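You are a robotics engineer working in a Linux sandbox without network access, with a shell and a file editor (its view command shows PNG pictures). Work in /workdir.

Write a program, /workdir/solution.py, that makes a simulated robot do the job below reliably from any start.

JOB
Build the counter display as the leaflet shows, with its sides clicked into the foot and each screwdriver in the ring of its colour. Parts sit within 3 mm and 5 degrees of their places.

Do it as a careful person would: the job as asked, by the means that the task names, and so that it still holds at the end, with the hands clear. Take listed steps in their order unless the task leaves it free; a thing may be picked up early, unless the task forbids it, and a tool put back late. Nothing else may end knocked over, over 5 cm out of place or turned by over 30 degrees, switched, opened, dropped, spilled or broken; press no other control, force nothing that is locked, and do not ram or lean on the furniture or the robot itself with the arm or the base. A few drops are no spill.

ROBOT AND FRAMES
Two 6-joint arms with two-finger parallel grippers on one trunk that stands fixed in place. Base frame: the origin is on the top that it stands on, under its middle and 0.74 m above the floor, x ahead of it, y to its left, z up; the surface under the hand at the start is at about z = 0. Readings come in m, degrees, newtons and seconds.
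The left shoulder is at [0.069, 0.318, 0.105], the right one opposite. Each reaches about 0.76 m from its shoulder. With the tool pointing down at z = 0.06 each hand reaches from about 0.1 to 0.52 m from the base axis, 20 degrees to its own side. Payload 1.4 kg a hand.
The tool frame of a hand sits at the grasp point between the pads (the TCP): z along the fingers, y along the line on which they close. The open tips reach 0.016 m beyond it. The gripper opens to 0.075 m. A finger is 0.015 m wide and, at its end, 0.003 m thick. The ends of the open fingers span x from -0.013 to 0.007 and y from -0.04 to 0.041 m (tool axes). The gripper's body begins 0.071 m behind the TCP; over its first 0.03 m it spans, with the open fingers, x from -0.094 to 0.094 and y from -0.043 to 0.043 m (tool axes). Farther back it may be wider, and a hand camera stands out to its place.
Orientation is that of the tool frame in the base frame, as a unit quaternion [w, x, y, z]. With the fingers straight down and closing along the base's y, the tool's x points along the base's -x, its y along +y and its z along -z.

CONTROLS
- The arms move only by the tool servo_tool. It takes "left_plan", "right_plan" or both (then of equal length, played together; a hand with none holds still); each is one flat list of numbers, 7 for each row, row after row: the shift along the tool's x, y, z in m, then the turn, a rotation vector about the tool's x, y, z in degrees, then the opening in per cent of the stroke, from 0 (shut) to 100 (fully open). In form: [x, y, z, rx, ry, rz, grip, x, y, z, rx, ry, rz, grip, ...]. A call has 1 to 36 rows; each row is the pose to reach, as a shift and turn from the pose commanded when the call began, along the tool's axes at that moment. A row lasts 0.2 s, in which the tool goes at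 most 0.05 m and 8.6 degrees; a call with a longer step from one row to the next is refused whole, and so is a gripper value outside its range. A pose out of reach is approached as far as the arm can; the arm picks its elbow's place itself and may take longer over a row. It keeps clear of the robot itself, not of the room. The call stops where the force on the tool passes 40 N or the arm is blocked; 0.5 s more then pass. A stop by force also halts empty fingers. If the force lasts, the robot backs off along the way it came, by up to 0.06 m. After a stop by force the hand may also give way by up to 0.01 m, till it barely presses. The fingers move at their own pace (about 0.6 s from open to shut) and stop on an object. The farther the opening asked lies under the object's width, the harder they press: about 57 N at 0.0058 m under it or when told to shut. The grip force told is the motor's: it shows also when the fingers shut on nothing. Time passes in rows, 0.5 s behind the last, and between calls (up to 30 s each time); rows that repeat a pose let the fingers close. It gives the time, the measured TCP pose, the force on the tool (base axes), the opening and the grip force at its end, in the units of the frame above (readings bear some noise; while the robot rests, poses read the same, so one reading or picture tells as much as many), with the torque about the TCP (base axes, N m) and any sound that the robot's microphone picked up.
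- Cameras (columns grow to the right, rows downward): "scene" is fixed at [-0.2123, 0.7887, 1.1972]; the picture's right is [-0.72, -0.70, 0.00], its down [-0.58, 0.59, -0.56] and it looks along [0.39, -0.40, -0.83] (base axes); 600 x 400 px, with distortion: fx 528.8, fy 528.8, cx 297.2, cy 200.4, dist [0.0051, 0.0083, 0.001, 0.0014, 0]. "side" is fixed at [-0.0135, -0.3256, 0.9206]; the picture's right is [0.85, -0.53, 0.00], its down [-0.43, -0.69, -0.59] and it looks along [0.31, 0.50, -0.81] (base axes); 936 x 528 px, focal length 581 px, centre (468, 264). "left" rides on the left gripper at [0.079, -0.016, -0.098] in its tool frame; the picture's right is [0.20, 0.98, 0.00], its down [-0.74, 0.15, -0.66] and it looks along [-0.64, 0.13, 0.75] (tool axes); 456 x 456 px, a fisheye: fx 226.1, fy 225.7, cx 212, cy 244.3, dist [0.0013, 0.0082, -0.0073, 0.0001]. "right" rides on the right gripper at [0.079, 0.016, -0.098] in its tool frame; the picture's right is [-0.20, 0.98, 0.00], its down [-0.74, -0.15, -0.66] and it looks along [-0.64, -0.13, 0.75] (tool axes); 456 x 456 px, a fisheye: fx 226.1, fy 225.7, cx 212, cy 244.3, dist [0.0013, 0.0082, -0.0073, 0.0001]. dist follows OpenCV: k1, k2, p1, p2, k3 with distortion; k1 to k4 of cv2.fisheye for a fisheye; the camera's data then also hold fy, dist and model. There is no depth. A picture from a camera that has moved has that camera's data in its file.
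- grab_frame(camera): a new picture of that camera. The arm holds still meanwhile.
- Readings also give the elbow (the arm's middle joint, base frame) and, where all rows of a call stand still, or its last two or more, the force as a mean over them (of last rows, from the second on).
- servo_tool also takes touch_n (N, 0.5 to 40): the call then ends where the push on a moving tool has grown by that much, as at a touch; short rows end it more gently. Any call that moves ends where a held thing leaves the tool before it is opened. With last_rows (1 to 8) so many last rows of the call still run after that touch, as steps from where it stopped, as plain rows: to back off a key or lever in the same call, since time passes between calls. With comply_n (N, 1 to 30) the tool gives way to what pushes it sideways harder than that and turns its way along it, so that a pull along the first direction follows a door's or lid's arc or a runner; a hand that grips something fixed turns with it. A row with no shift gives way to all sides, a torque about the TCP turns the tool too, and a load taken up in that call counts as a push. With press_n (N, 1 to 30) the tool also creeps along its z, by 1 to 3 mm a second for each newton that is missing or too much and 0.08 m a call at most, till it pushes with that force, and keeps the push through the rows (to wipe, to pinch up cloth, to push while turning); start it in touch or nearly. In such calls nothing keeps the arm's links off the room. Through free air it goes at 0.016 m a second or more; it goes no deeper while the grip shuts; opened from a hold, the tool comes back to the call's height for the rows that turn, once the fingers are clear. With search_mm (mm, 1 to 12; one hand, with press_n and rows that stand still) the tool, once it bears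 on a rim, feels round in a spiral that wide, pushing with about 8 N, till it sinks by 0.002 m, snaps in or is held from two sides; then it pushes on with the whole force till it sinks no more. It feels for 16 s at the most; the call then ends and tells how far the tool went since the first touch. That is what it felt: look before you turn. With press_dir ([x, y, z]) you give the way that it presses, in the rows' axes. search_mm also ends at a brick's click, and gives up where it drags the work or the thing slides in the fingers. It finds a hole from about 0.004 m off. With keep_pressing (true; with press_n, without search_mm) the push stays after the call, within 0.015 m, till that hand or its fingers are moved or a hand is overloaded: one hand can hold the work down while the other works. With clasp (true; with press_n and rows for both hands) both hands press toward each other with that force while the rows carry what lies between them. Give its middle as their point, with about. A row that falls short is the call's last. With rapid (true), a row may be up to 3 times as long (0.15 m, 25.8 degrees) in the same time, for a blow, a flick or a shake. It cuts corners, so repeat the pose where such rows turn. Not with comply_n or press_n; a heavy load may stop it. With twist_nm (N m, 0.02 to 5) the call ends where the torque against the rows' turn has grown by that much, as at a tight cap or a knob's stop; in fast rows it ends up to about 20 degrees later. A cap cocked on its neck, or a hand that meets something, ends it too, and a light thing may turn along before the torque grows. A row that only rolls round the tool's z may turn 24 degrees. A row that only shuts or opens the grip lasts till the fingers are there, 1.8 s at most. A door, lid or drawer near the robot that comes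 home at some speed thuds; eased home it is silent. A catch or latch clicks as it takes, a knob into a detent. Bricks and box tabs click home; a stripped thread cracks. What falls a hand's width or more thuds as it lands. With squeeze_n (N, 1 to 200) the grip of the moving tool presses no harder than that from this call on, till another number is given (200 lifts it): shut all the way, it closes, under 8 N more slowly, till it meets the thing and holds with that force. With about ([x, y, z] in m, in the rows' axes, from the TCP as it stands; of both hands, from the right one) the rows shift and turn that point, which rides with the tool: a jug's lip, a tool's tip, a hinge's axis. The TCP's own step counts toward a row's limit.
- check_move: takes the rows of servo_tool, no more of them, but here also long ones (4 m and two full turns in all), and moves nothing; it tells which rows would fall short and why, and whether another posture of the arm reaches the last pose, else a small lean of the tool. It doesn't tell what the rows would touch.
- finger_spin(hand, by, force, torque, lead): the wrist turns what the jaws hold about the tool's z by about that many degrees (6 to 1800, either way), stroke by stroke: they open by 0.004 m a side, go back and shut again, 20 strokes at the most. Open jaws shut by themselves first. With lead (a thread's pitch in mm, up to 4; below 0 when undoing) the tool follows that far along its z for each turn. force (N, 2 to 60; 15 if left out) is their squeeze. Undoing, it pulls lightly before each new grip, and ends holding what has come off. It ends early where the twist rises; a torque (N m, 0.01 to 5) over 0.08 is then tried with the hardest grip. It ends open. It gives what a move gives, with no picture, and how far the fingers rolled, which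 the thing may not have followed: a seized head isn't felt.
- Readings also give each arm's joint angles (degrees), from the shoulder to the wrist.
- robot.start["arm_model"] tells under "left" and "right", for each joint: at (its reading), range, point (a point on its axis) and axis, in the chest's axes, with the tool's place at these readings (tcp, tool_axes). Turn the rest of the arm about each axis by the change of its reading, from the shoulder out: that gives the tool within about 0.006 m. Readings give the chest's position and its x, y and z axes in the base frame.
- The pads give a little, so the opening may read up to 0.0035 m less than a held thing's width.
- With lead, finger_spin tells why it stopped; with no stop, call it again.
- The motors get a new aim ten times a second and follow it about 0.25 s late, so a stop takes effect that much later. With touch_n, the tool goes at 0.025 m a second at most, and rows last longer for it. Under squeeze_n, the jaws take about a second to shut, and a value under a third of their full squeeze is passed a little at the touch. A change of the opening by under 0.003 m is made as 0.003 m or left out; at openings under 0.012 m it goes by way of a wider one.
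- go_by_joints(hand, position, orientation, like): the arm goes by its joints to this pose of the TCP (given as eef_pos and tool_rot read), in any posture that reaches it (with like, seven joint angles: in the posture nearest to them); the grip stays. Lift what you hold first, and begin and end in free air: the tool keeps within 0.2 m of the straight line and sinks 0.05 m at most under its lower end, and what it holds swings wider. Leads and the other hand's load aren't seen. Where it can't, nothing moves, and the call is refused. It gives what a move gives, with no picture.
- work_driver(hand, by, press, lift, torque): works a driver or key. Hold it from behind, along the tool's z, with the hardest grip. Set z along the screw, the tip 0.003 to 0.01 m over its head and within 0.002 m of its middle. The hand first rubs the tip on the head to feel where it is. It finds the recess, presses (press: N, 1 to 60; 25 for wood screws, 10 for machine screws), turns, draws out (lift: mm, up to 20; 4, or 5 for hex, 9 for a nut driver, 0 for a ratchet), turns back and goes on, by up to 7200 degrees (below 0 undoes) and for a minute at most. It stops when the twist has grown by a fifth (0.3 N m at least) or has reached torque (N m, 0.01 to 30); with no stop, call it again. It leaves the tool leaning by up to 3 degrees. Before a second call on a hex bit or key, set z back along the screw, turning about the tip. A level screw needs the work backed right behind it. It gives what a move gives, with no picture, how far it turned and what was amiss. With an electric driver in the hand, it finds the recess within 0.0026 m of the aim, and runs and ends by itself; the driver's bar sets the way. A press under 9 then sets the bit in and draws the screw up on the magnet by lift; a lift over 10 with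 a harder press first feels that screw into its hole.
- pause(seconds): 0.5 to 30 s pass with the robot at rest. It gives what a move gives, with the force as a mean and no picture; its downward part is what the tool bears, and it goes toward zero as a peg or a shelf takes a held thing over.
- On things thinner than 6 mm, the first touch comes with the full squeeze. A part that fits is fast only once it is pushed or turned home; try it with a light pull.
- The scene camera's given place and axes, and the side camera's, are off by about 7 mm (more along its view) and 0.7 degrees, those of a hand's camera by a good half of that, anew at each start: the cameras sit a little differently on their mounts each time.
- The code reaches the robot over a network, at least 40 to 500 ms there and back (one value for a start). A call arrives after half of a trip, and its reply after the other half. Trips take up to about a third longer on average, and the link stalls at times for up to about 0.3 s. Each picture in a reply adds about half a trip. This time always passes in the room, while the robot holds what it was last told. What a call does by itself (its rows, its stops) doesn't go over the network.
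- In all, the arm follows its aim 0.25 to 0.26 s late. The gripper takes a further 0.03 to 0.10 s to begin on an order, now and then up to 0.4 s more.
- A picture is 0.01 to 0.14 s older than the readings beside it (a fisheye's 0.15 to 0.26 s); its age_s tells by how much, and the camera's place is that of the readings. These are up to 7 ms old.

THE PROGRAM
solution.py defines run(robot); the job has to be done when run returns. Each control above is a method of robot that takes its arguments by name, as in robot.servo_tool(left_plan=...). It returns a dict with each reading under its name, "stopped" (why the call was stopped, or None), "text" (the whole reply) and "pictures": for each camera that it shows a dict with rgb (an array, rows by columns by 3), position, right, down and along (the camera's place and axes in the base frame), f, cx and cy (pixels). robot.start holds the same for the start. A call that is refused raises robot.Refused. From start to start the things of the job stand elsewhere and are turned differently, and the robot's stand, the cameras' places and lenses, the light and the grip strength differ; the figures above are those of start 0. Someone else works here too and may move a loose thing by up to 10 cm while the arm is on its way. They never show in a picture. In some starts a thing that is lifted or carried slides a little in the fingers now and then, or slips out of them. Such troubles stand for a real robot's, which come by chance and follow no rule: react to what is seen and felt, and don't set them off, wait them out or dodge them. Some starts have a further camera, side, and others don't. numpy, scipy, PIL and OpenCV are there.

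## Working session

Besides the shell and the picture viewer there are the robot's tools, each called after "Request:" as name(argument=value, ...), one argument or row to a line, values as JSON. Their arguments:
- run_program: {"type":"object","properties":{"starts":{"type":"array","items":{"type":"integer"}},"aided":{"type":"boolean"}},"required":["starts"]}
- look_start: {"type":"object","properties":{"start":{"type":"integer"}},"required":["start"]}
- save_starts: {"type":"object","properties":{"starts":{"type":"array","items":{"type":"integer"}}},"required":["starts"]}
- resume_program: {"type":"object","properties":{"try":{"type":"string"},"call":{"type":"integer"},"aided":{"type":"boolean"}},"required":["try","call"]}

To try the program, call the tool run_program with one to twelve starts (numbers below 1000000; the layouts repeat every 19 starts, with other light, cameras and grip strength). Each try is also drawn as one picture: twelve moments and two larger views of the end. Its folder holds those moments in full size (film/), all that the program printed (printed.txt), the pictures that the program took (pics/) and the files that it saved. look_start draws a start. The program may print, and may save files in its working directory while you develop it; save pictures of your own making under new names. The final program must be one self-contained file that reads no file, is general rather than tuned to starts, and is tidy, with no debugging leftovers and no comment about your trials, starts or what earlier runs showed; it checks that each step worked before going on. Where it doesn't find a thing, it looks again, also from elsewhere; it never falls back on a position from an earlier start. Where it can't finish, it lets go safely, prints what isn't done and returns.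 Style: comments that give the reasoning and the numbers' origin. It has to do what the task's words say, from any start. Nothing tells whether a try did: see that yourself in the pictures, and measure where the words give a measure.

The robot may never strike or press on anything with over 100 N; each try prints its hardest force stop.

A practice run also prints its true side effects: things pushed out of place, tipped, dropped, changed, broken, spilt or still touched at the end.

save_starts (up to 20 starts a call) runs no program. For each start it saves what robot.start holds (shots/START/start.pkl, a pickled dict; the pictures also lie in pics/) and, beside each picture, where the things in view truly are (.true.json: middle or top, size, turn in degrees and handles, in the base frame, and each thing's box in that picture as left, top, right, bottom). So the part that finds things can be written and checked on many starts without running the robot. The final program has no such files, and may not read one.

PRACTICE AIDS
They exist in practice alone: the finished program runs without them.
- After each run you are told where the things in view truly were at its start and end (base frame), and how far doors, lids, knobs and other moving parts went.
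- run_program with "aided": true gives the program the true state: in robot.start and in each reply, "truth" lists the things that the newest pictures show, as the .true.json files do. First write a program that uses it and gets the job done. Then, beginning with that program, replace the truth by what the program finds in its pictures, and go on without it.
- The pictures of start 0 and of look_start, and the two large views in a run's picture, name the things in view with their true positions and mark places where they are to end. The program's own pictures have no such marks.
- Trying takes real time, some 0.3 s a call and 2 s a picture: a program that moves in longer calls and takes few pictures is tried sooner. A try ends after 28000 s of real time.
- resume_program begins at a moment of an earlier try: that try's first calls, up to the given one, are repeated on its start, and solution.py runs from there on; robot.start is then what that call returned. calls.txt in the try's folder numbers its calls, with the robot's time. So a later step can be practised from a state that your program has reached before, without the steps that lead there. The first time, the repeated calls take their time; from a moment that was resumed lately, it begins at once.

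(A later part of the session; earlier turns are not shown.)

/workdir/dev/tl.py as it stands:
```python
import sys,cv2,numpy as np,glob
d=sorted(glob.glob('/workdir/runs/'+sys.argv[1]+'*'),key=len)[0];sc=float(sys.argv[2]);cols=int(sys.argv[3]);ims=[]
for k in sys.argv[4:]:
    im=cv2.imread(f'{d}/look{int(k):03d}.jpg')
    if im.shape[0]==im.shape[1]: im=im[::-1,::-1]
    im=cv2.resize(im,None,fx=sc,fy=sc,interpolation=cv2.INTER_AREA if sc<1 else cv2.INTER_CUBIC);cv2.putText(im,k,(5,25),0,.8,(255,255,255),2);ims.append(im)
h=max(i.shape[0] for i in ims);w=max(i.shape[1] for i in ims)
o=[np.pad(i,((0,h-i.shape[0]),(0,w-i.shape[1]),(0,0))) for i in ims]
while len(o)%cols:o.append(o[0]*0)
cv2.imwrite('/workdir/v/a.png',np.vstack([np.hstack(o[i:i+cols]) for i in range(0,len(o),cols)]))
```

View /workdir/v/a.png

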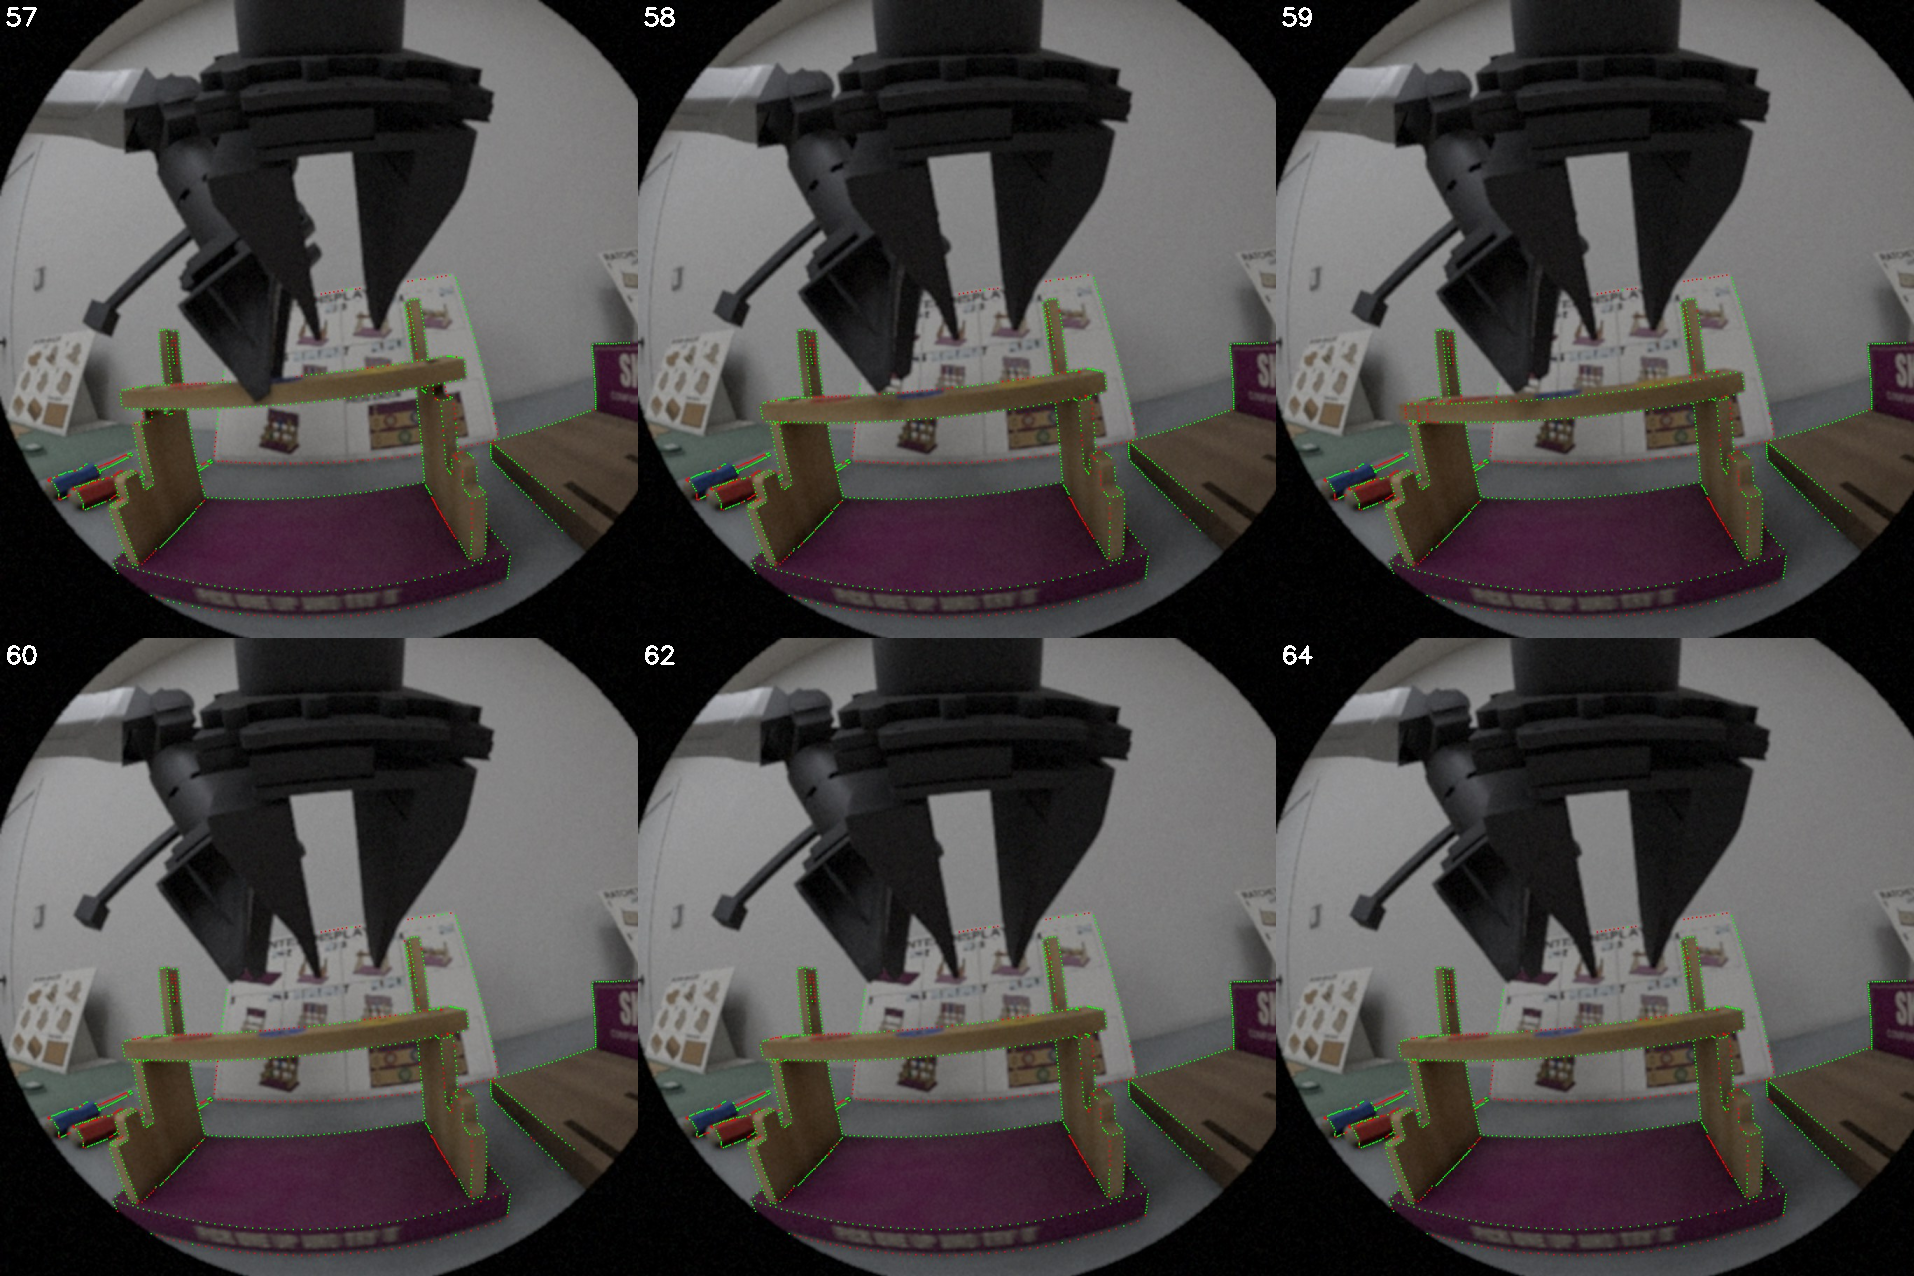

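```bash
cd /workdir; sed -n 1,330p src/c_vision.py
```

```text
# ---------------------------------------------------------------------------------------------
# Pictures
# ---------------------------------------------------------------------------------------------

# ln(red / green) and ln(blue / green) of each material once the table is made grey, the share of
# that which is left where the surface shines, and the scatter.
COLOURS = {PURPLE: (0.95, 0.62, 0.4, 0.16), WOOD: (0.27, -0.45, 0.65, 0.1), RED: (1.4, -0.3, 0.55, 0.2),
           BLUE: (-0.55, 0.72, 0.5, 0.17), YELLOW: (0.25, -1.8, 0.47, 0.17), GREEN: (-0.9, -0.68, 0.55, 0.18),
           ORANGE: (0.75, -0.85, 0.7, 0.13), PAPER: (0.05, -0.08, 0.0, 0.1)}


def chroma(rgb):
    logs = np.log(rgb + 3)   # the 3 counts keep the grain of dark pixels from looking like colour
    return logs[..., ::2] - logs[..., 1:2]


def sample(image, pixels):
    """Interpolated values at pixels (rows x columns x 2)."""
    return cv2.remap(image, pixels.astype(np.float32), None, cv2.INTER_LINEAR, borderMode=cv2.BORDER_REPLICATE)


def hidden(eye, points, boxes):
    """Which points lie behind one of the boxes (a stack of poses, and half sizes)."""
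    poses, half = boxes
    local = inverse(poses)
    start = carry(local, eye)[:, None].astype(np.float32)
    way = carry(local, points).astype(np.float32) - start
    way[way == 0] = 1e-9
    middle, reach = -start / way, np.abs(half[:, None].astype(np.float32) / way)
    enter, leave = (middle - reach).max(-1), (middle + reach).min(-1)
    return ((enter < leave) & (enter < 1) & (enter > 0)).any(0)


class Picture:
    def __init__(self, camera, data):
        self.camera, self.data = camera, data
        self.fisheye = data.get("model") == "fisheye"
        self.rgb = data["rgb"].astype(np.float32)
        self.tones = np.sqrt(self.rgb)   # evens out the grain between light and dark
        self.maps = {}

    def pixels(self, local):
        """Where points in the camera's axes are drawn."""
        data, k = self.data, self.data.get("dist", np.zeros(5))
        x, y, z = np.moveaxis(local, -1, 0)
        if self.fisheye:
            radius = np.hypot(x, y) + 1e-12
            angle = np.minimum(np.arctan2(radius, z), 1.4)
            scale = angle * np.polyval([*k[3::-1], 1], angle * angle) / radius
            x, y = x * scale, y * scale
        else:
            x, y = np.clip([x, y] / np.maximum(z, 1e-3), -2, 2)
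            square = x * x + y * y
            scale = np.polyval([k[4], k[1], k[0], 1], square)
            x, y = (x * scale + 2 * k[2] * x * y + k[3] * (square + 2 * x * x),
                    y * scale + 2 * k[3] * x * y + k[2] * (square + 2 * y * y))
        return np.stack([data["f"] * x + data["cx"], data.get("fy", data["f"]) * y + data["cy"]], -1)

    def within(self, pixels, margin=3):
        size = np.array(self.rgb.shape[1::-1])
        inside = ((pixels > margin) & (pixels < size - 1 - margin)).all(-1)
        if self.fisheye:   # the corners beyond the lens's circle are black
            inside &= np.linalg.norm(pixels - size / 2, axis=-1) < 0.52 * size[0] - margin
        return inside

    def balance(self, eye):
        """Takes the colour cast off: the table, gathered over this camera's pictures, is grey."""
        table = np.stack(grid(np.arange(0.05, 0.5, 0.02), np.arange(-0.4, 0.5, 0.02), 0.0), -1)
        pixels = self.pixels(carry(inverse(eye), table))
        smooth = cv2.GaussianBlur(self.rgb, (0, 0), 0.6)
        seen = sample(smooth, pixels[None])[0][self.within(pixels)]
        greys = chroma(seen)[(np.abs(chroma(seen)).max(-1) < 0.25) & (seen.min(-1) > 55)]
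        self.camera.greys = np.vstack([self.camera.greys, greys])[:3000]
        self.chroma = chroma(smooth) - np.median(self.camera.greys, 0).astype(np.float32)
        self.light = smooth.max(-1)

    def likeness(self, colour):
        """How well each pixel fits the material: 0 to 1."""
        if colour not in self.maps:
            grey = ramp(np.abs(self.chroma).max(-1), 0.45, 0.25)
            if colour == BLACK:
                value = grey * ramp(self.light, 90, 60)
            elif colour == STEEL:
                value = grey
            else:
                a, b, faded, scatter = COLOURS[colour]
                share = np.clip(self.chroma @ np.float32([a, b]) / (a * a + b * b), faded, 1.3)
                miss = np.hypot(self.chroma[..., 0] - share * a, self.chroma[..., 1] - share * b)
                value = ramp(miss, 1.6 * scatter, 0.7 * scatter)
                if colour == PAPER:
                    value = value * ramp(self.light / np.median(self.light[self.light > 55]), 1.05, 1.3)
            self.maps[colour] = value.astype(np.float32)
        return self.maps[colour]

    def probe(self, shape, poses, eye, boxes):
        """For each pose of a stack: how much of the shape's colours the picture shows (-1 to 1),
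        and the share of its probes that are in view."""
        pixels = self.pixels(carry(inverse(eye) @ poses, shape.probes[:, :3]))
        seen = self.within(pixels) & (sample(self.blocked(eye, boxes), pixels) < 0.5)
        total, share = np.zeros((2, len(poses)))
        colours, signs = shape.probes[:, 3:].T
        wanted = np.unique(colours[signs > 0])
        for colour in wanted:
            values = sample(self.likeness(int(colour)), pixels)
            inner, outer = (colours == colour) & (signs > 0), (colours == colour) & (signs < 0)
            total += ((2 * values - 1) * seen)[:, inner].mean(1)
            share += seen[:, inner].mean(1)
            if outer.any():
                total -= (values * seen)[:, outer].mean(1)
        return total / len(wanted), share / len(wanted)

    def blocked(self, eye, boxes):
        """A mask of what the arms cover."""
        if "arms" not in self.maps:
            mask = np.zeros(self.rgb.shape[:2], np.float32)
            spread = np.stack(grid(*[np.linspace(-1, 1, 4)] * 3), -1)
            for pose, half in zip(*boxes):
                local = carry(inverse(eye) @ pose, spread * half)
                if (local[:, 2] > 0.02).sum() > 8:
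                    cv2.fillConvexPoly(mask, cv2.convexHull(self.pixels(local[local[:, 2] > 0.02]).astype(np.int32)), 1)
            self.maps["arms"] = mask
        return self.maps["arms"]

    def trace(self, pixels, normals, reach, colours, kinds):
        """Looks along each normal, `reach` pixels either way, for the edge that is expected there.
        Gives how far out it lies and how clear it is (0 to 1)."""
        steps = np.arange(-np.ceil(reach.max()) - 3, np.ceil(reach.max()) + 3.1, 0.5)
        lines = pixels[:, None] + steps[:, None] * normals[:, None]
        along = (normals[:, ::-1] * [1, -1])[:, None]
        tones = sum(sample(self.tones, lines + k * along) for k in (-0.8, 0, 0.8)) / 3
        change = cv2.GaussianBlur(tones[:, 2:] - tones[:, :-2], (5, 1), 1.0)[:, 4:-4]
        contrast = np.linalg.norm(change, axis=-1)
        like = np.zeros(lines.shape[:2], np.float32)
        for colour in np.unique(colours):
            like[colours == colour] = sample(self.likeness(int(colour)), lines[colours == colour])
        inner = np.maximum(like[:, 2:-8], like[:, :-10] * 0.8)
        outer = np.minimum(like[:, 8:-2], like[:, 10:])
        kind, darker = kinds[:, None], change.sum(-1) < 0
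        fits = np.select([kind == RIM, kind == OPENING, colours[:, None] == STEEL],
                         [0.7 * np.maximum(inner, outer) * (0.4 + 0.6 * np.minimum(inner, outer)), inner * darker, 0.7],
                         inner * (1 - 0.55 * outer))
        peak = np.zeros_like(fits, bool)
        peak[:, 1:-1] = (contrast[:, 1:-1] >= contrast[:, :-2]) & (contrast[:, 1:-1] > contrast[:, 2:])
        steps = steps[5:-5]
        clear = peak * fits * ramp(contrast, 0.12, 0.4) * (0.6 + 0.4 * ramp(contrast, 0.4, 2.0))
        clear = clear * (np.abs(steps) <= reach[:, None])
        best = np.clip((clear * np.exp(-0.7 * (steps / reach[:, None]) ** 2)).argmax(1), 1, len(steps) - 2)
        rows = np.arange(len(best))
        before, at, after = (contrast[rows, best + k] for k in (-1, 0, 1))
        fine = np.clip(0.5 * (before - after) / np.minimum(before - 2 * at + after, -1e-6), -0.5, 0.5)
        return steps[best] + 0.5 * fine, clear[rows, best]


# ---------------------------------------------------------------------------------------------
# What is known of the room. One Kalman filter holds the things, the cameras and the arms' own
# errors, so that each picture of any thing also tells where the hand truly is.
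# ---------------------------------------------------------------------------------------------

SLOP = spread(1.2, 0.3)   # how far a hand lies from where the model of its arm's errors puts it


class Node:
    """A camera or a thing: its pose in its parent's axes (or the base's), known only roughly."""

    def __init__(self, world, name, parent=None, pose=None, shape=None, sigma=np.zeros(6)):
        self.world, self.name, self.parent, self.pose, self.shape = world, name, parent, pose, shape
        self.span = world.allot(self, sigma)
        self.greys = np.zeros((1, 2))
        self.lost = None   # where it last was, while it is missing
        self.tried = []    # the arms and holds with which it was reached for

    def place(self):
        own = self.pose @ from_step(self.world.trial[self.span][:6])
        return self.parent.place() @ own if self.parent else own

    def slope(self):
        """The node's step in base axes for each of the filter's unknowns."""
        out = self.parent.slope() if self.parent else np.zeros((6, len(self.world.trial)))
        out[:, self.span] += adjoint(self.place())
        return out

    def commit(self):
        if self.pose is not None:
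            self.pose = self.pose @ from_step(self.world.trial[self.span][:6])

    def loosen(self, sigma, about=np.eye(4)):
        """Allows for an unseen move about a frame given in the node's axes."""
        span, root = slice(self.span.start, self.span.start + 6), adjoint(about) * sigma
        self.world.cover[span, span] += root @ root.T

    def reset(self, parent, pose, sigma):
        self.parent, self.pose, self.lost = parent, pose, None
        self.world.cover[self.span] = self.world.cover[:, self.span] = 0
        self.loosen(sigma)

    def attach(self, parent):
        """Gives the node another parent; its place and what is known of it stay."""
        place, change = self.place(), np.eye(len(self.world.trial))
        change[self.span] = adjoint(inverse(place)) @ (self.slope() - (parent.slope() if parent else 0))
        self.world.cover = change @ self.world.cover @ change.T
        self.parent, self.pose = parent, inverse(parent.place()) @ place if parent else place

    def turn_over(self, symmetry):
        """Swaps the pose for one that looks the same."""
        change = np.eye(len(self.world.trial))
        change[self.span, self.span] = adjoint(inverse(symmetry))
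        self.pose, self.world.cover = self.pose @ symmetry, change @ self.world.cover @ change.T

    def settle(self, stance, sigma):
        """Takes it as measured that the thing rests in this stance: at that height and level."""
        self.attach(None)
        world, frame = self.world, self.place() @ inverse(stance)
        level = shift(*frame[:2, 3]) @ turn(2, heading(frame[:3, 0]))
        rows = (adjoint(inverse(level)) @ self.slope())[2:5] / sigma[2:5, None]
        gain = np.linalg.solve(rows @ world.cover @ rows.T + np.eye(3), rows @ world.cover).T
        world.trial = -gain @ (to_step(inverse(level) @ frame)[2:5] / sigma[2:5])
        world.commit(world.cover - gain @ rows @ world.cover)

    def lose(self, fallen=False):
        """Marks the thing as missing. Unless it has fallen, its old place stays out of bounds."""
        self.lost = self.place()
        if fallen:
            self.parent = self.pose = None

    def distance(self, points):
        """How far each point lies from the thing's boxes."""
        local = carry(inverse(self.place()), points)[..., None, :] - self.shape.boxes[:, 0]
        return box_distance(local, self.shape.boxes[:, 1]).min(-1)

    def pose_in(self, ancestor):
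        return np.eye(4) if self is ancestor else self.parent.pose_in(ancestor) @ self.pose

    def root(self):
        return self.parent.root() if self.parent else self

    def rides(self, other):
        return self is other or (self.parent is not None and self.parent.rides(other))


class Arm(Node):
    """The tool's true pose. Behind a small leftover step (the node's own pose), the unknowns are
    each joint's zero error, each joint's sag per N m, and a step of the whole arm."""

    def __init__(self, world, hand, start):
        sigma = np.r_[SLOP, np.radians([1, 1, 1, 3, 3, 3]), np.radians([0, 0.1, 0.2, 0.6, 0.6, 0.6]), spread(5, 0.5)]
        super().__init__(world, hand, None, np.eye(4), None, sigma)
        self.errors = np.r_[np.zeros(6), np.radians([0, 0.05, 0.15, 0.4, 0.6, 0.6]), np.zeros(6)]
        self.base = shift(0.06, 0.3 if hand == "left" else -0.3, 0.1051)
        # Pointing down, the tips are off by millimetres though the angles are off by degrees: the
        # arm's step largely undoes the zero errors there.
        usual = self.base @ shift(0.3, 0, -0.05) @ DOWN
        axes, tie = joint_axes(self.base, solve_joints(self.base, usual)[0]), np.eye(len(sigma))
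        tie[18:21, 6:12] = -(axes[:3] + np.cross(axes[3:].T, usual[:3, 3]).T)
        world.cover[self.span, self.span] = (tie * sigma) @ (tie * sigma).T
        self.read_joints = None
        self.note(start)
        self.aim = self.read
        # Only the mount is taken from a picture's data: its place and the tool's reading are about
        # 1 mm apart, so mixing the two would spoil every aim.
        self.camera = Node(world, hand, self, inverse(self.read) @ camera_pose(start["pictures"][hand]), sigma=spread(3, 0.3))

    def note(self, reply):
        """Takes a new reading. The farther the joints went, the less of the leftover step stays."""
        w, x, y, z = reply[self.name + "_tool_rot"]
        self.read, self.width = shift(*reply[self.name + "_eef_pos"]), reply[self.name + "_width"]
        self.read[:3, :3] = Rotation.from_quat([x, y, z, w]).as_matrix()
        joints = solve_joints(self.base, self.read)[0]
        if self.read_joints is not None:
            self.slacken(np.exp(-np.linalg.norm(joints - self.read_joints) / 40))
        self.read_joints = joints

    def slacken(self, keep):
        own = slice(self.span.start, self.span.start + 6)
        self.pose = from_step(keep * to_step(self.pose))
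        self.world.cover[own] *= keep
        self.world.cover[:, own] *= keep
        self.loosen(SLOP * np.sqrt(1 - keep ** 2))

    def truth(self, read_joints):
        """The base and joint angles that put a faultless arm's tool where this one's truly is."""
        zero, sag, step = (self.errors + self.world.trial[self.span][6:]).reshape(3, 6)
        return self.base @ from_step(step), read_joints + np.degrees(zero + sag * weight_torques(read_joints))

    def tool(self, read_joints):
        return link_poses(*self.truth(read_joints))[-1] @ super().place()

    def place(self):
        return self.tool(self.read_joints)

    def links(self, read_joints):
        """The links as they stand between the fixed shoulder and the tool's true pose."""
        tool = self.tool(read_joints)
        return [*link_poses(self.base, solve_joints(self.base, tool)[0])[:-1], tool]

    def room(self, read_joints):
        """Degrees to the nearest limit: the commands end at the read angles, the joints at their true ones."""
        return np.minimum(joint_room(read_joints), solve_joints(self.base, self.tool(read_joints))[1])

    def solve(self, tool):
        """The joint readings at which the tool truly has this pose, and their room to the limits."""
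        read = true = solve_joints(self.truth(self.read_joints)[0], tool @ inverse(self.pose))[0]
        for _ in range(2):
            read = read + true - self.truth(read)[1]
        return read, np.minimum(joint_room(read), solve_joints(self.base, tool)[1])

    def slope(self):
        base, joints = self.truth(self.read_joints)
        axes, out = joint_axes(base, joints), np.zeros((6, len(self.world.trial)))
        out[:, self.span] = np.c_[adjoint(self.place()), axes, axes * weight_torques(self.read_joints), adjoint(base)]
        return out

    def commit(self):
        super().commit()
        self.errors = self.errors + self.world.trial[self.span][6:]

    def boxes(self, joints=None):
        links = self.links(self.read_joints if joints is None else joints)
        return gather([(pose, boxes, 0) for pose, boxes in zip(links, arm_boxes(self.width))])


def camera_pose(data):
    out = shift(*data["position"])
    out[:3, :3] = Rotation.from_matrix(np.c_[data["right"], data["down"], data["along"]]).as_matrix()
    return out


def gather(items):
    """Poses and half sizes of all boxes, from (pose, boxes, shrink) triples."""
    return (np.concatenate([pose @ shift(*boxes[:, 0].T) for pose, boxes, _ in items]),
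            np.concatenate([np.maximum(boxes[:, 1] - shrink, 1e-5) for _, boxes, shrink in items]))
```

```bash
cd /workdir; sed -n 330,690p src/c_vision.py
```

```text
            np.concatenate([np.maximum(boxes[:, 1] - shrink, 1e-5) for _, boxes, shrink in items]))


def join(*boxes):
    return tuple(np.concatenate(part) for part in zip(*boxes))


class Sight:
    """The edges of one thing that a picture should show, and how the picture bears them out."""

    def __init__(self, picture, thing, shape, eye, boxes):
        self.picture, self.thing = picture, thing
        relative = inverse(eye) @ thing.place()
        edges = shape.edges
        toward = unit(inverse(relative)[:3, 3] - edges[:, :3])
        first, second = (edges[:, 6:9] * toward).sum(1), (edges[:, 9:12] * toward).sum(1)
        kinds, rim = edges[:, 13].copy(), edges[:, 13] == RIM
        outline = rim & (first * second < 0)
        crease = rim & (np.minimum(first, second) > 0.15) & ((edges[:, 6:9] * edges[:, 9:12]).sum(1) < 0.3)
        kinds[outline] = OUTLINE
        keep = (kinds == OUTLINE) | crease | (~rim & (first > 0.2))
        # Round a hole the colour lies outside, so `away` always leads off the colour.
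        away = edges[:, 9:12] + edges[:, 6:9] * rim[:, None] * np.where(outline, 1, -1)[:, None]
        local = carry(relative, edges[:, :3])
        pixels = picture.pixels(local)
        tangent = (picture.pixels(local + 1e-4 * edges[:, 3:6] @ relative[:3, :3].T) - pixels) / 1e-4
        length = np.linalg.norm(tangent, axis=1)
        facing = keep.sum()
        keep &= picture.within(pixels, 5) & (local[:, 2] > 0.01) & (length > 1e-3)
        if boxes is not None and keep.any():
            keep[keep] = ~hidden(eye[:3, 3], carry(eye, local[keep]), boxes)
        normals = unit(tangent[:, ::-1] * [1, -1])
        side = picture.pixels(local + 1e-4 * away @ relative[:3, :3].T) - pixels
        self.normals = (normals * np.sign((normals * side).sum(1))[:, None])[keep]
        self.points, self.colours, self.kinds = edges[keep, :3], edges[keep, 12], kinds[keep]
        # Samples closer than about 4 pixels share their grain, so together they count as one.
        self.worth = np.minimum(length[keep] * 3.5 * MM / 4, 1)
        self.share, self.support = keep.sum() / max(facing, 1), 0.0

    def project(self, eye):
        """Pixels, and their shift along the normals for a step of the thing in base axes."""
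        points = carry(self.thing.place(), self.points)
        local = carry(inverse(eye), points)
        pixels = self.picture.pixels(local)
        moved = self.picture.pixels(local + 1e-5 * eye[:3, None, :3])
        gradient = ((moved - pixels) * self.normals).sum(-1).T / 1e-5
        return pixels, np.c_[gradient, np.cross(points, gradient)]

    def contrast(self, poses):
        """For each pose of the thing in the camera's axes: how much more of its colours lies just
        inside its edges than just outside."""
        pixels, out = self.picture.pixels(carry(poses, self.points)), np.zeros(len(poses))
        for colour in np.unique(self.colours[self.kinds != RIM]):
            own, like = (self.colours == colour) & (self.kinds != RIM), self.picture.likeness(int(colour))
            for step in (1.5 * self.normals[own], 5 * self.normals[own]):
                out += (sample(like, pixels[:, own] - step) - sample(like, pixels[:, own] + step)) @ self.worth[own]
        return out / 2

    def measure(self, eye, cover, limit):
        pixels, rows = self.project(eye)
        self.reach = np.clip(2.5 * np.sqrt(((rows @ cover) * rows).sum(1) + 0.6), 2, limit)
        offsets, self.clear = self.picture.trace(pixels, self.normals, self.reach, self.colours, self.kinds)
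        self.found = pixels + offsets[:, None] * self.normals
        self.support = (self.worth * (np.abs(offsets) < 1.2) * (self.clear > 0.2)).sum() / self.worth.sum()

    def equations(self, eye):
        """Six equations of unit noise for the thing's step against the camera."""
        pixels, rows = self.project(eye)
        miss = ((self.found - pixels) * self.normals).sum(1)
        noise = self.reach / 4
        weights = self.worth * self.clear / (noise ** 2 + miss ** 2)
        weights = weights / (1 + (weights * noise ** 2).sum() / 150)   # errors of the shape don't average out
        reduced = np.linalg.qr(np.vstack([np.c_[rows, miss] * np.sqrt(weights)[:, None], np.zeros((7, 7))]), "r")
        return reduced[:6, :6], reduced[:6, 6]


def borne_out(sights, thing):
    """The support (see Sight) for a thing together with all that stands on it."""
    own = [sight for sight in sights if sight.thing.rides(thing)]
    return sum(sight.support * sight.worth.sum() for sight in own) / (sum(sight.worth.sum() for sight in own) + 1e-9)


class World:
    def __init__(self, start):
        self.nodes, self.trial, self.cover = [], np.zeros(0), np.zeros((0, 0))
        self.rng = np.random.default_rng(0)
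        self.breadth = (0.0, 0.0)   # the y of the job's outermost things
        self.arms = {hand: Arm(self, hand, start) for hand in HANDS}
        # The fixed cameras are off by about 7 mm, more along their view, and 0.7 degrees.
        self.cameras = {name: self.arms[name].camera if name in HANDS else
                        Node(self, name, None, camera_pose(data), sigma=spread((6, 6, 10), 0.6))
                        for name, data in start["pictures"].items()}
        shapes = {"foot": foot_shape(), "rest": rest_shape(), "leaflet": leaflet_shape(), "sign": sign_shape()}
        shapes.update(dict.fromkeys(("first side", "second side"), side_shape()))
        shapes.update({name: rail_shape(rings) for name, rings in RINGS.items()})
        shapes.update({name: driver_shape(colour, colour in RINGS["two-hole rail"]) for name, colour in DRIVERS.items()})
        self.things = {name: Node(self, name, shape=shape) for name, shape in shapes.items()}

    def allot(self, node, sigma):
        span = slice(len(self.trial), len(self.trial) + len(sigma))
        self.nodes.append(node)
        self.trial = np.zeros(span.stop)
        self.cover = np.pad(self.cover, (0, len(sigma)))
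        self.cover[span, span] = np.diag(sigma ** 2)
        return span

    def known(self):
        return [thing for thing in self.things.values() if thing.root().pose is not None]

    def boxes(self):
        return gather([(thing.place(), thing.shape.boxes, thing.shape.shrink) for thing in self.known()])

    def arm_boxes(self):
        return join(*(arm.boxes() for arm in self.arms.values()))

    def picture(self, name, data):
        picture = Picture(self.cameras[name], data)
        picture.balance(picture.camera.place())
        return picture

    def commit(self, cover):
        for node in self.nodes:
            node.commit()
        self.trial, self.cover = np.zeros(len(self.trial)), (cover + cover.T) / 2

    def save(self):
        return [dict(vars(node)) for node in self.nodes], self.cover.copy()

    def restore(self, saved):
        for node, fields in zip(self.nodes, saved[0]):
            vars(node).update(fields)
        self.trial, self.cover = np.zeros(len(self.trial)), saved[1].copy()

    def sights(self, picture, things):
        eye = picture.camera.place()
        boxes = join(self.arm_boxes(), self.boxes()) if things else None
        sights = [Sight(picture, thing, thing.shape, eye, boxes) for thing in things]
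        return [sight for sight in sights if sight.worth.sum() > 6]

    def fit(self, picture, choose, limits):
        """Moves the trial state till the edges agree, with ever shorter searches. `choose` gives the
        sights for the present state. Gives them and the new covariance; commit makes both last."""
        camera, cover, sights = picture.camera, self.cover, []
        for k, limit in enumerate(limits):
            sights = choose() if k % 2 == 0 else sights
            if not sights:
                break
            slopes = [sight.thing.slope() - camera.slope() for sight in sights]
            eye = camera.place()
            for sight, slope in zip(sights, slopes):
                sight.measure(eye, slope @ (0.5 ** (2 * k) * self.cover + cover) @ slope.T / (1 + (k == 0)), limit)
            for _ in range(2):
                eye = camera.place()
                rows, misses = zip(*(sight.equations(eye) for sight in sights))
                rows = np.vstack([row @ slope for row, slope in zip(rows, slopes)])
                gain = np.linalg.solve(rows @ self.cover @ rows.T + np.eye(len(rows)), rows @ self.cover).T
                self.trial = gain @ (np.concatenate(misses) + rows @ self.trial)
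            cover = self.cover - gain @ rows @ self.cover
        return sights, cover

    def fit_fingers(self, picture):
        """The open fingers show how the camera sits on the hand."""
        arm = picture.camera.parent
        shape = finger_shape(arm.width)
        _, cover = self.fit(picture, lambda: [Sight(picture, arm, shape, picture.camera.place(), None)],
                            (14, 9, 6, 4, 3, 2, 2))
        self.commit(cover)

    def blur(self, picture, things):
        """By about how many pixels the things as a whole may be off in the picture."""
        eye = picture.camera.place()
        middle = np.mean([thing.place()[:3, 3] for thing in things], 0)
        slope = adjoint(shift(*-middle)) @ (np.mean([thing.slope() for thing in things], 0) - picture.camera.slope())
        off = np.sqrt(np.trace(slope[:3] @ self.cover @ slope[:3].T))
        return picture.data["f"] * off / max(np.linalg.norm(middle - eye[:3, 3]), 0.2)

    def aim(self, picture, things):
        """Where edges could be mixed up, first tries many poses of the camera against the things' colours."""
        camera, boxes = picture.camera, self.arm_boxes()
        places = [thing.place() for thing in things]
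        slope = adjoint(inverse(camera.place())) @ (camera.slope() - np.mean([t.slope() for t in things], 0))
        prior = slope @ self.cover @ slope.T + np.diag(spread(0.1, 0.01) ** 2)
        eye, mean, cover = camera.place(), np.zeros(6), 2 * prior
        for count in (1500, 500, 300, 300):
            steps = self.rng.multivariate_normal(mean, cover, count, method="cholesky")
            change = eye @ inverse(eye @ from_step(steps))
            score = -0.01 * (steps @ np.linalg.inv(prior) * steps).sum(1)
            for thing, place in zip(things, places):
                value, seen = picture.probe(thing.shape, change @ place, eye, boxes)
                score += value + seen
            best = steps[np.argsort(-score)[:15]]
            mean, cover = best.mean(0), np.cov(best.T) + 0.1 * cover
        self.trial = self.cover @ slope.T @ np.linalg.solve(prior, mean)

    def guess(self, picture, shape, stance, low, high):
        """Where on the table, between two corners, the picture's colours fit a shape that rests in
        this stance. Gives the best few poses with their scores."""
        eye, boxes, rng = picture.camera.place(), self.arm_boxes(), self.rng
        inner = shape.probes[shape.probes[:, 4] > 0]
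        places = []
        for probe in rng.choice(inner, 12):
            point = carry(stance, probe[:3])
            spots = np.c_[rng.uniform(np.subtract(low, 0.1), np.add(high, 0.1), (30000, 2)), np.full(30000, point[2])]
            pixels = picture.pixels(carry(inverse(eye), spots))
            spots = spots[picture.within(pixels) & (sample(picture.likeness(int(probe[3])), pixels[None])[0] > 0.5)]
            if len(spots):
                yaws = rng.uniform(-180, 180, 900)
                places.append(np.c_[(rng.choice(spots, 900) - carry(turn(2, yaws), point))[:, :2], yaws])
        if not places:
            return []

        def poses(rows):
            return shift(rows[:, 0], rows[:, 1]) @ turn(2, rows[:, 2]) @ stance

        def score(rows):
            value, seen = picture.probe(shape, poses(rows), eye, boxes)
            return np.where(((rows[:, :2] > low) & (rows[:, :2] < high)).all(1), value / (seen + 0.25), -1)

        places = np.vstack(places)
        scores, starts = score(places), []
        for _ in range(12):
            starts.append(places[scores.argmax()])
            apart = places - starts[-1]
            scores[(np.hypot(*apart[:, :2].T) < 0.025) & (np.abs(wrap(apart[:, 2])) < 20)] = -2
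        best = np.array(starts)
        for scale in (1, 0.6, 0.35, 0.2):
            tries = best[:, None] + rng.normal(size=(len(best), 100, 3)) * np.multiply([0.009, 0.009, 6], scale)
            order = np.argsort(-score(tries.reshape(-1, 3)).reshape(len(best), -1), 1)[:, :5, None]
            best = np.take_along_axis(tries, order, 1).mean(1)
        scores, found = score(best), []
        for k in np.argsort(-scores):
            if scores[k] > max(0.25, 0.75 * scores.max()) and all(
                    np.hypot(*(best[k] - best[j])[:2]) > 0.008 or abs(wrap(best[k, 2] - best[j, 2])) > 8 for j in found):
                found.append(k)
        return [(poses(best[[k]])[0], scores[k]) for k in found[:4]]

    def members(self, thing):
        return [other for other in self.things.values() if other.rides(thing)]

    def colours(self, picture, thing, place):
        """A shape with the probes of a thing and of all that stands on it, less those that they
        would hide from each other at about this place."""
        members, shape = self.members(thing), Shape()
        if len(members) == 1:
            return thing.shape
        eye = carry(inverse(place), picture.camera.place()[:3, 3])
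        for member in members:
            probes = member.shape.probes
            points = carry(member.pose_in(thing), probes[:, :3])
            others = gather([(other.pose_in(thing), other.shape.boxes, 0) for other in members if other is not member])
            # Where a colour must not be, what stands behind counts as well.
            clear = ~hidden(eye, points + (points - eye) * (probes[:, 4:] < 0), others)
            shape.probes = np.vstack([shape.probes, np.c_[points, probes[:, 3:]][clear]])
        return shape

    def find(self, picture, thing, low, high, mark=0):
        """Looks for a thing that rests on the table or in the rest. It counts as found where its
        colours fit and most of its edges are there. Gives the new mark, if that beats the old one."""
        camera, before, members = picture.camera, self.save(), self.members(thing)
        best, last = before, shift(*camera.place()[:2, 3]) if thing.pose is None else thing.place()
        reversible = thing.name == "foot" or (thing.name == "rest" and self.things["sign"] not in members)
        for stance, sigma in thing.shape.stances:
            for pose, score in self.guess(picture, self.colours(picture, thing, last), stance, low, high):
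                if self.taken(thing, pose):
                    continue
                if reversible and pose[:3, 0] @ last[:3, 0] < 0:   # it looks alike from both ends
                    pose = pose @ turn(2, 180)
                # The guess shares the camera's error, which may be far more than its own.
                thing.reset(camera, inverse(camera.place()) @ pose, np.zeros(6))
                thing.loosen(spread((5, 5, 10), (3, 3, 4)), inverse(stance))
                thing.settle(stance, sigma)
                sights, cover = self.fit(picture, lambda: self.sights(picture, members), (8, 6, 4, 3, 2, 2))
                self.commit(cover)
                support = borne_out(sights, thing)
                if support > thing.shape.proof - 0.1 * (len(members) > 1):
                    new = score + support * (0.5 + 0.5 * max(sight.share for sight in sights))
                    best, mark = (self.save(), new) if new > mark else (best, mark)
                self.restore(before)
        self.restore(best)
        return mark

    def find_near(self, picture, thing, sights):
        """Checks whether a thing on the table fits better somewhere near by, where someone may have put it."""
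        place = thing.place()
        value, seen = picture.probe(self.colours(picture, thing, place), place[None], picture.camera.place(), self.arm_boxes())
        share = max((sight.share for sight in sights if sight.thing.rides(thing)), default=0)
        mark = max(value[0] / (seen[0] + 0.25) + borne_out(sights, thing) * (0.5 + 0.5 * share) + 0.2, 0.9)
        return self.find(picture, thing, place[:2, 3] - 0.14, place[:2, 3] + 0.14, mark) > mark

    def rivals(self, sights, sigma, about):
        """Other poses of a thing, as steps about a frame in its axes, at which its colours fit
        all these sights about as well or better."""
        frames = [inverse(sight.picture.camera.place()) @ sight.thing.place() @ about for sight in sights]

        def poses(steps):
            return [frame @ from_step(steps * sigma) @ inverse(about) for frame in frames]

        def score(steps):
            contrast = sum(sight.contrast(pose) for sight, pose in zip(sights, poses(steps)))
            return contrast / sum(sight.worth.sum() for sight in sights) - 0.001 * (steps ** 2).sum(1)

        def apart(steps, step):
            """By how many pixels the poses differ."""
            pixels = np.concatenate([sight.picture.pixels(carry(pose, sight.points[::len(sight.points) // 12 + 1]))
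                                     for sight, pose in zip(sights, poses(np.vstack([step, steps])))], 1)
            return np.linalg.norm(pixels[1:] - pixels[0], axis=-1).max(1)

        steps = self.rng.normal(size=(1500, 6)) * self.rng.uniform(0.3, 3, (1500, 1))
        scores, found = score(steps), np.zeros((1, 6))
        least = 0.9 * score(found)[0]
        for _ in range(5):
            step = steps[scores.argmax()]
            scores[apart(steps, step) < 7] = -1
            for scale in (0.6, 0.4, 0.2):
                near = step + scale * self.rng.normal(size=(80, 6))
                step = near[np.argsort(-score(near))[:5]].mean(0)
            if score(step[None])[0] > least and apart(found, step).min() > 2:
                found = np.vstack([found, step])
        return found[1:] * sigma

    def refit(self, sights, sigma, about):
        """For a thing that may have moved farther than its edges are searched for: moves it to a
        rival pose if the pictures bear that out much better. Gives whether it did."""
        thing, before = sights[0].thing, self.save()

        def mark(step):
            thing.pose, total = thing.pose @ about @ from_step(step) @ inverse(about), 0
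            thing.loosen(sigma / 2, about)
            for picture in (sight.picture for sight in sights[::-1]):
                new, cover = self.fit(picture, lambda: self.sights(picture, [thing]), (6, 4, 3, 2))
                self.commit(cover)
                total += sum(sight.support ** 3 * sight.worth.sum() * (sight.support > 0.4) for sight in new)
            state = self.save()
            self.restore(before)
            return total, state

        best, state = max(map(mark, self.rivals(sights, sigma, about)), key=lambda pair: pair[0], default=(0, None))
        if not best or best < 1.3 * mark(np.zeros(6))[0]:
            return False
        self.restore(state)
        return True

    def taken(self, thing, pose):
        """Whether the thing would lie inside another one there."""
        middle = carry(pose, thing.shape.boxes[:, 0].mean(0))
        return any(other.distance(middle) < 0.003 for other in self.known() if not other.rides(thing))

    def fill_rest(self):
        """Puts the panels where they stand at first. They make the rest easier to find, and tell its ends apart."""
        for name, pose in IN_REST.items():
            part = self.things[name]
            part.reset(self.things["rest"], pose, np.maximum(part.shape.stances[0][1], spread(0.7, 0.4)))
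```

```bash
cd /workdir; for r in 63 71 70 65; do echo "=== $r"; grep -n -B8 -A6 "held up\|out of the\|stopped" runs/041_start$r/log.txt | cut -c1-170; done
```

```text
=== 63
209-   clamp w 0.0044 [-0.9  0.  -0.3  0.  -0.1  0. ]
210-  look 78 right c250 t521 [-0.2  0.2  0.5  0.   0.  -0. ] foot:0.55/52 rest:0.98/33 leaflet:0.73/44 sign:0.70/70 first:0.95/35 second:0.86/60 three:0.75/74 two:0.82/5
211-     in hand w 0.0044 [-0.7 -0.6 -0.  -0.  -0.3 -0.3]
212-checkpoint sign_above call 257 time 548.3
213-  look 79 right c258 t548 [ 0.1 -0.8  1.4  0.2  0.2  0.3] leaflet:0.70/28 sign:0.70/70 first:0.95/30 second:1.00/43 three:0.84/61
214-  look 80 left c259 t548 [ 0.2 -0.2  0.1 -0.1 -0.  -0.1] foot:0.12/9 rest:0.98/16 leaflet:0.51/28 sign:1.00/120 first:0.95/83 second:0.93/76 three:0.95/304 two:0.87/3
215-     in hand w 0.0044 [ 1.8 -0.5 -4.6  0.1 -0.1 -0.1]
216-     seen [-0.5 -2.4 47.1 -1.  -2.4 47.3] rot [0.1 0.1 0.1]
217:install: the right arm was held up
218-INSTALL sign t 557.1 call 264
219-checkpoint sign_above call 268 time 572.1
220-  look 81 right c269 t572 [-0.1  0.1  0.7  0.   0.   0.1] leaflet:0.70/28 sign:0.68/67 first:1.00/29 second:0.93/43 three:0.85/69
221-  look 82 left c270 t572 [-0.5  0.3 -0.2  0.2  0.1 -0.1] foot:0.11/10 leaflet:0.30/37 rest:1.00/16 sign:1.00/121 first:0.95/92 second:0.91/91 three:0.94/308 two:0.82/
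222-     in hand w 0.0044 [ 1.6 -0.5 -4.7  0.1 -0.1  0. ]
223-     seen [ 0.4  1.1 49.1  1.6  1.1 46.4] rot [-0.7  0.8 -0.3]
=== 71
42-checkpoint front call 32 time 88.1
43- OUTLOOK 1.0
44-checkpoint foot call 32 time 88.1
45-INSTALL first side t 88.1 call 32
46- PICK first side left at [ 3.  0. 80.] z [ 0.71  0.   -0.71] x [-0.71  0.   -0.71]
47-  look 14 left c35 t99 [ 1.   0.8  0.2 -0.6 -0.4  0.3] foot:0.81/156 rest:1.00/33 leaflet:0.75/21 sign:0.76/31 first:0.92/142 second:0.84/208 three:0.66/97 two:0.95/15
48-  look 15 left c37 t102 [-0.1  0.2 -0.3 -0.   0.  -0. ] foot:0.80/156 rest:1.00/31 leaflet:0.83/20 sign:0.79/28 first:0.93/144 second:0.87/196 three:0.60/97 two:0.95/1
49-  look 16 left c39 t105 [-0.1  0.5  0.8 -0.1 -0.   0.2] foot:0.76/160 rest:1.00/21 leaflet:0.78/22 sign:0.98/13 first:0.94/172 second:0.90/170 three:0.55/80 two:0.97/1
50:install: the left arm was held up
51-INSTALL first side t 114.4 call 44
52- PICK first side left at [ 3.  0. 88.] z [ 0.77  0.   -0.64] x [-0.64  0.   -0.77]
53-  look 17 left c47 t118 [ 1.  -1.4  1.7 -0.4  0.1  0.4] foot:0.73/157 rest:0.96/25 leaflet:0.78/22 sign:0.97/19 first:0.97/139 second:0.87/202 three:0.60/84 two:0.96/1
54-  look 18 left c49 t120 [ 0.4  0.6 -0.1  0.1 -0.1 -0.1] foot:0.75/156 rest:1.00/23 leaflet:0.61/23 sign:1.00/22 first:0.96/142 second:0.86/207 three:0.62/92 two:0.94/1
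55-     found rest 1.38 [ 307. -183.    0.]
56-  look 19 left c49 t120 [ 0.4  0.1 -0.   0.   0.   0. ] foot:0.75/156 rest:1.00/23 leaflet:0.64/23 sign:1.00/22 first:0.94/142 second:0.86/207 three:0.62/92 two:0.94/1
=== 70
138- DONE three-hole rail [-0. -0.  0. -0. -0.  0.] rot [ 0.  0. -0.]
139-checkpoint three call 141 time 331.1
140-INSTALL two-hole rail t 331.1 call 141
141- PICK two-hole rail left at [  0. -45.  23.] z [-0.    0.09 -1.  ] x [-0.    1.    0.09]
142-  look 47 left c147 t357 [-0.3 -0.7  2.2 -0.1  0.  -0.3] foot:0.50/138 rest:1.00/28 leaflet:1.00/20 first:0.87/17 second:0.91/61 three:0.80/123 two:0.99/219
143-  look 48 left c149 t361 [-0.3 -0.1 -0.4  0.2 -0.1 -0.1] foot:0.58/100 rest:1.00/13 leaflet:1.00/17 second:0.94/26 three:0.85/27 two:0.99/209
144-  look 49 left c151 t363 [-0.7  0.2  0.1  0.1  0.   0.1] foot:0.58/87 leaflet:0.97/16 second:0.80/29 two:0.99/203
145-   clamp w 0.0394 [ 0.4  0.  -0.6  0.  -0.1 -0. ]
146:   call 154 stopped in row 7 (left hand): the held thing left the tool; the commanded pose is now the measured one None F [-0.5, -0.1, -2.2] w 0.0
147:install: the left arm was stopped: stopped in row 7 (left hand): the held thing left the tool; the commanded pose is now the measured one
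148-INSTALL two-hole rail t 372.4 call 157
149- SEARCH two-hole rail
150-  look 50 scene c158 t372 [-0.1 -0.2 -0.7 -0.  -0.  -0. ] foot:0.66/13 rest:0.86/63 leaflet:0.77/48 sign:0.72/48 first:0.71/24 second:0.79/20 three:0.87/39 blue:0.84/
151-     found two 1.04 [177. 230.   0.]
152-  look 51 side c159 t372 [-0.1  0.2  0.4  0.   0.  -0. ] foot:0.55/70 rest:0.95/113 leaflet:0.76/78 sign:0.98/83 first:0.94/71 second:0.99/60 three:0.91/142 two:0.70/
153-  look 52 right c164 t395 [ 1.1  0.7 -1.1  0.2 -0.1 -0.2] foot:0.77/84 rest:0.96/41 leaflet:0.82/27 first:0.85/28 second:0.94/106 three:0.87/76 two:0.73/115 red:0.58/
--
324-     in hand w 0.0279 [-0.9 -0.3 -2.8  3.3  1.2 -1. ]
325-     seen [  1.3  -1.  105.7] rot [-0.5  0.8  0.7]
326-     bear (0,) [ 0.2 -1.  98.9] rot [ 0.   0.4 -0.2] F [0.1 1.3 2.7]
327-     bear () [  0.6  -0.3 106.1] rot [-0.   0.3  0. ] F [-0.3 -1.8 -2.5]
328-  look 123 left c371 t870 [-0.4 -0.2 -0.1 -0.1  0.1 -0.1] rest:0.94/40 leaflet:0.45/55 sign:0.72/70 second:0.61/40 three:0.69/66 two:0.96/47 yellow:0.76/29 red:0.81/4
329-  look 124 right c372 t870 [-0.   0.  -0.1  0.   0.   0. ] foot:0.23/7 leaflet:0.36/12 blue:0.28/41 sign:0.70/99 first:0.80/71 second:0.88/12 three:0.82/143 two:1.00/
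330-     in hand w 0.0279 [-1.  -0.3 -3.   4.3  1.1 -1.2]
331-     seen [  0.7   1.2 106.1] rot [-0.2  0.1 -9. ]
332:install: out of the left arm's reach
333-INSTALL red driver t 876.1 call 375
334-checkpoint red_above call 381 time 903.2
335-  look 125 left c382 t903 [-0.2  0.2 -0.1 -0.  -0.1 -0.2] rest:0.91/33 leaflet:0.45/61 sign:0.74/83 second:0.59/24 three:0.68/60 two:0.97/48 yellow:0.66/15 red:0.81/4
336-  look 126 right c383 t903 [-0.8  1.5  1.1  0.3  0.1  0.3] foot:0.30/7 leaflet:0.11/27 blue:0.34/65 sign:0.78/117 first:0.83/80 second:0.92/60 three:0.80/260 two:0.92
337-     in hand w 0.0279 [ 0.6  0.  -1.4  3.2  0.1 -1.5]
338-     seen [ -2.6  -0.6 116.8] rot [ 0.9 -1.2 -0.7]
=== 65
279-  look 103 left c319 t680 [-2.   1.3  0.3 -0.4 -0.1  0.3] foot:0.65/28 leaflet:0.60/19 first:1.00/15 blue:0.97/73 red:0.60/63 orange:0.94/67 green:0.90/20
280-     found blue 1.77 [380. 712.  13.]
281-  look 104 left c319 t680 [-0.1 -0.2 -0.3 -0.   0.   0. ] foot:0.72/28 leaflet:0.60/19 first:1.00/15 blue:0.97/73 red:0.72/63 orange:0.94/67 green:0.90/20
282-  look 105 left c322 t684 [ 0.2 -0.5 -1.2  0.   0.2 -0. ] foot:0.85/9 leaflet:0.51/12 blue:0.96/68 red:0.81/57 orange:0.84/67
283-     found blue 1.74 [379. 712.  13.]
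284-  look 106 left c322 t684 [-0.1 -0.  -0.2  0.   0.   0. ] foot:0.92/9 leaflet:0.51/12 blue:0.96/70 red:0.81/57 orange:0.85/67
285-  look 107 left c325 t688 [ 0.   0.6  0.4 -0.   0.  -0.1] leaflet:0.58/9 blue:0.86/64 red:0.64/57 orange:0.66/69
286-   clamp w 0.0278 [ 0.8  0.   0.7  0.  -0.2  0. ]
287:   call 328 stopped in row 7 (left hand): the held thing left the tool; the commanded pose is now the measured one None F [-0.3, -0.1, 0.6] w 0.0
288:install: the left arm was stopped: stopped in row 7 (left hand): the held thing left the tool; the commanded pose is now the measured one
289-INSTALL blue driver t 697.1 call 331
290- SEARCH blue driver
291-  look 108 left c333 t702 [ 2.7 -1.5 -1.5 -0.4  0.1 -0. ] foot:0.76/68 sign:0.99/57 first:0.87/88 three:0.93/142 two:0.84/154 red:0.88/30 orange:0.92/12 green:0.98/21
292-     found blue 1.38 [373. 704.  12.]
293- PICK blue driver left at [ 7.  0. 58.] z [-0.94  0.   -0.34] x [ 0.34 -0.   -0.94]
294-  look 109 left c337 t714 [ 0.4  0.5 -0.2  0.  -0.1  0.1] foot:0.54/71 first:0.95/40 two:0.98/40 blue:0.92/112 red:0.77/104 orange:0.91/40 green:0.87/35
```

```bash
cd /workdir; ls runs/041_start71 | grep -v "^look" ; sed -n 36,46p runs/041_start71/calls.txt | cut -c1-420; echo; sed -n 257,266p runs/041_start63/calls.txt | cut -c1-420; python3 dev/tl.py 041_start71 0.7 2 15 16 17 18
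```

```text
blue.ck
blue_above.ck
blue_in.ck
calls.txt
film
film.png
first.ck
first_above.ck
first_in.ck
foot.ck
front.ck
green.ck
green_above.ck
green_in.ck
log.txt
orange.ck
orange_above.ck
orange_in.ck
pics
printed.txt
red.ck
red_above.ck
red_in.ck
second.ck
second_above.ck
second_in.ck
sign.ck
sign_above.ck
sign_in.ck
solution.py
start.pkl
three.ck
three_above.ck
three_in.ck
two.ck
two_above.ck
two_in.ck
yellow.ck
yellow_above.ck
yellow_in.ck
36 101.7 s servo_tool
37 101.8 s grab_frame
38 105.0 s servo_tool
39 105.2 s grab_frame
40 107.5 s servo_tool
41 108.8 s servo_tool
42 110.0 s servo_tool
43 113.2 s servo_tool
44 114.4 s servo_tool
45 115.7 s servo_tool
46 117.5 s servo_tool

257 548.3 s servo_tool
258 548.4 s grab_frame
259 548.7 s grab_frame
260 551.5 s servo_tool
261 552.7 s servo_tool
262 553.9 s servo_tool
263 555.1 s servo_tool
264 557.1 s servo_tool
265 562.4 s servo_tool
266 563.6 s servo_tool
```

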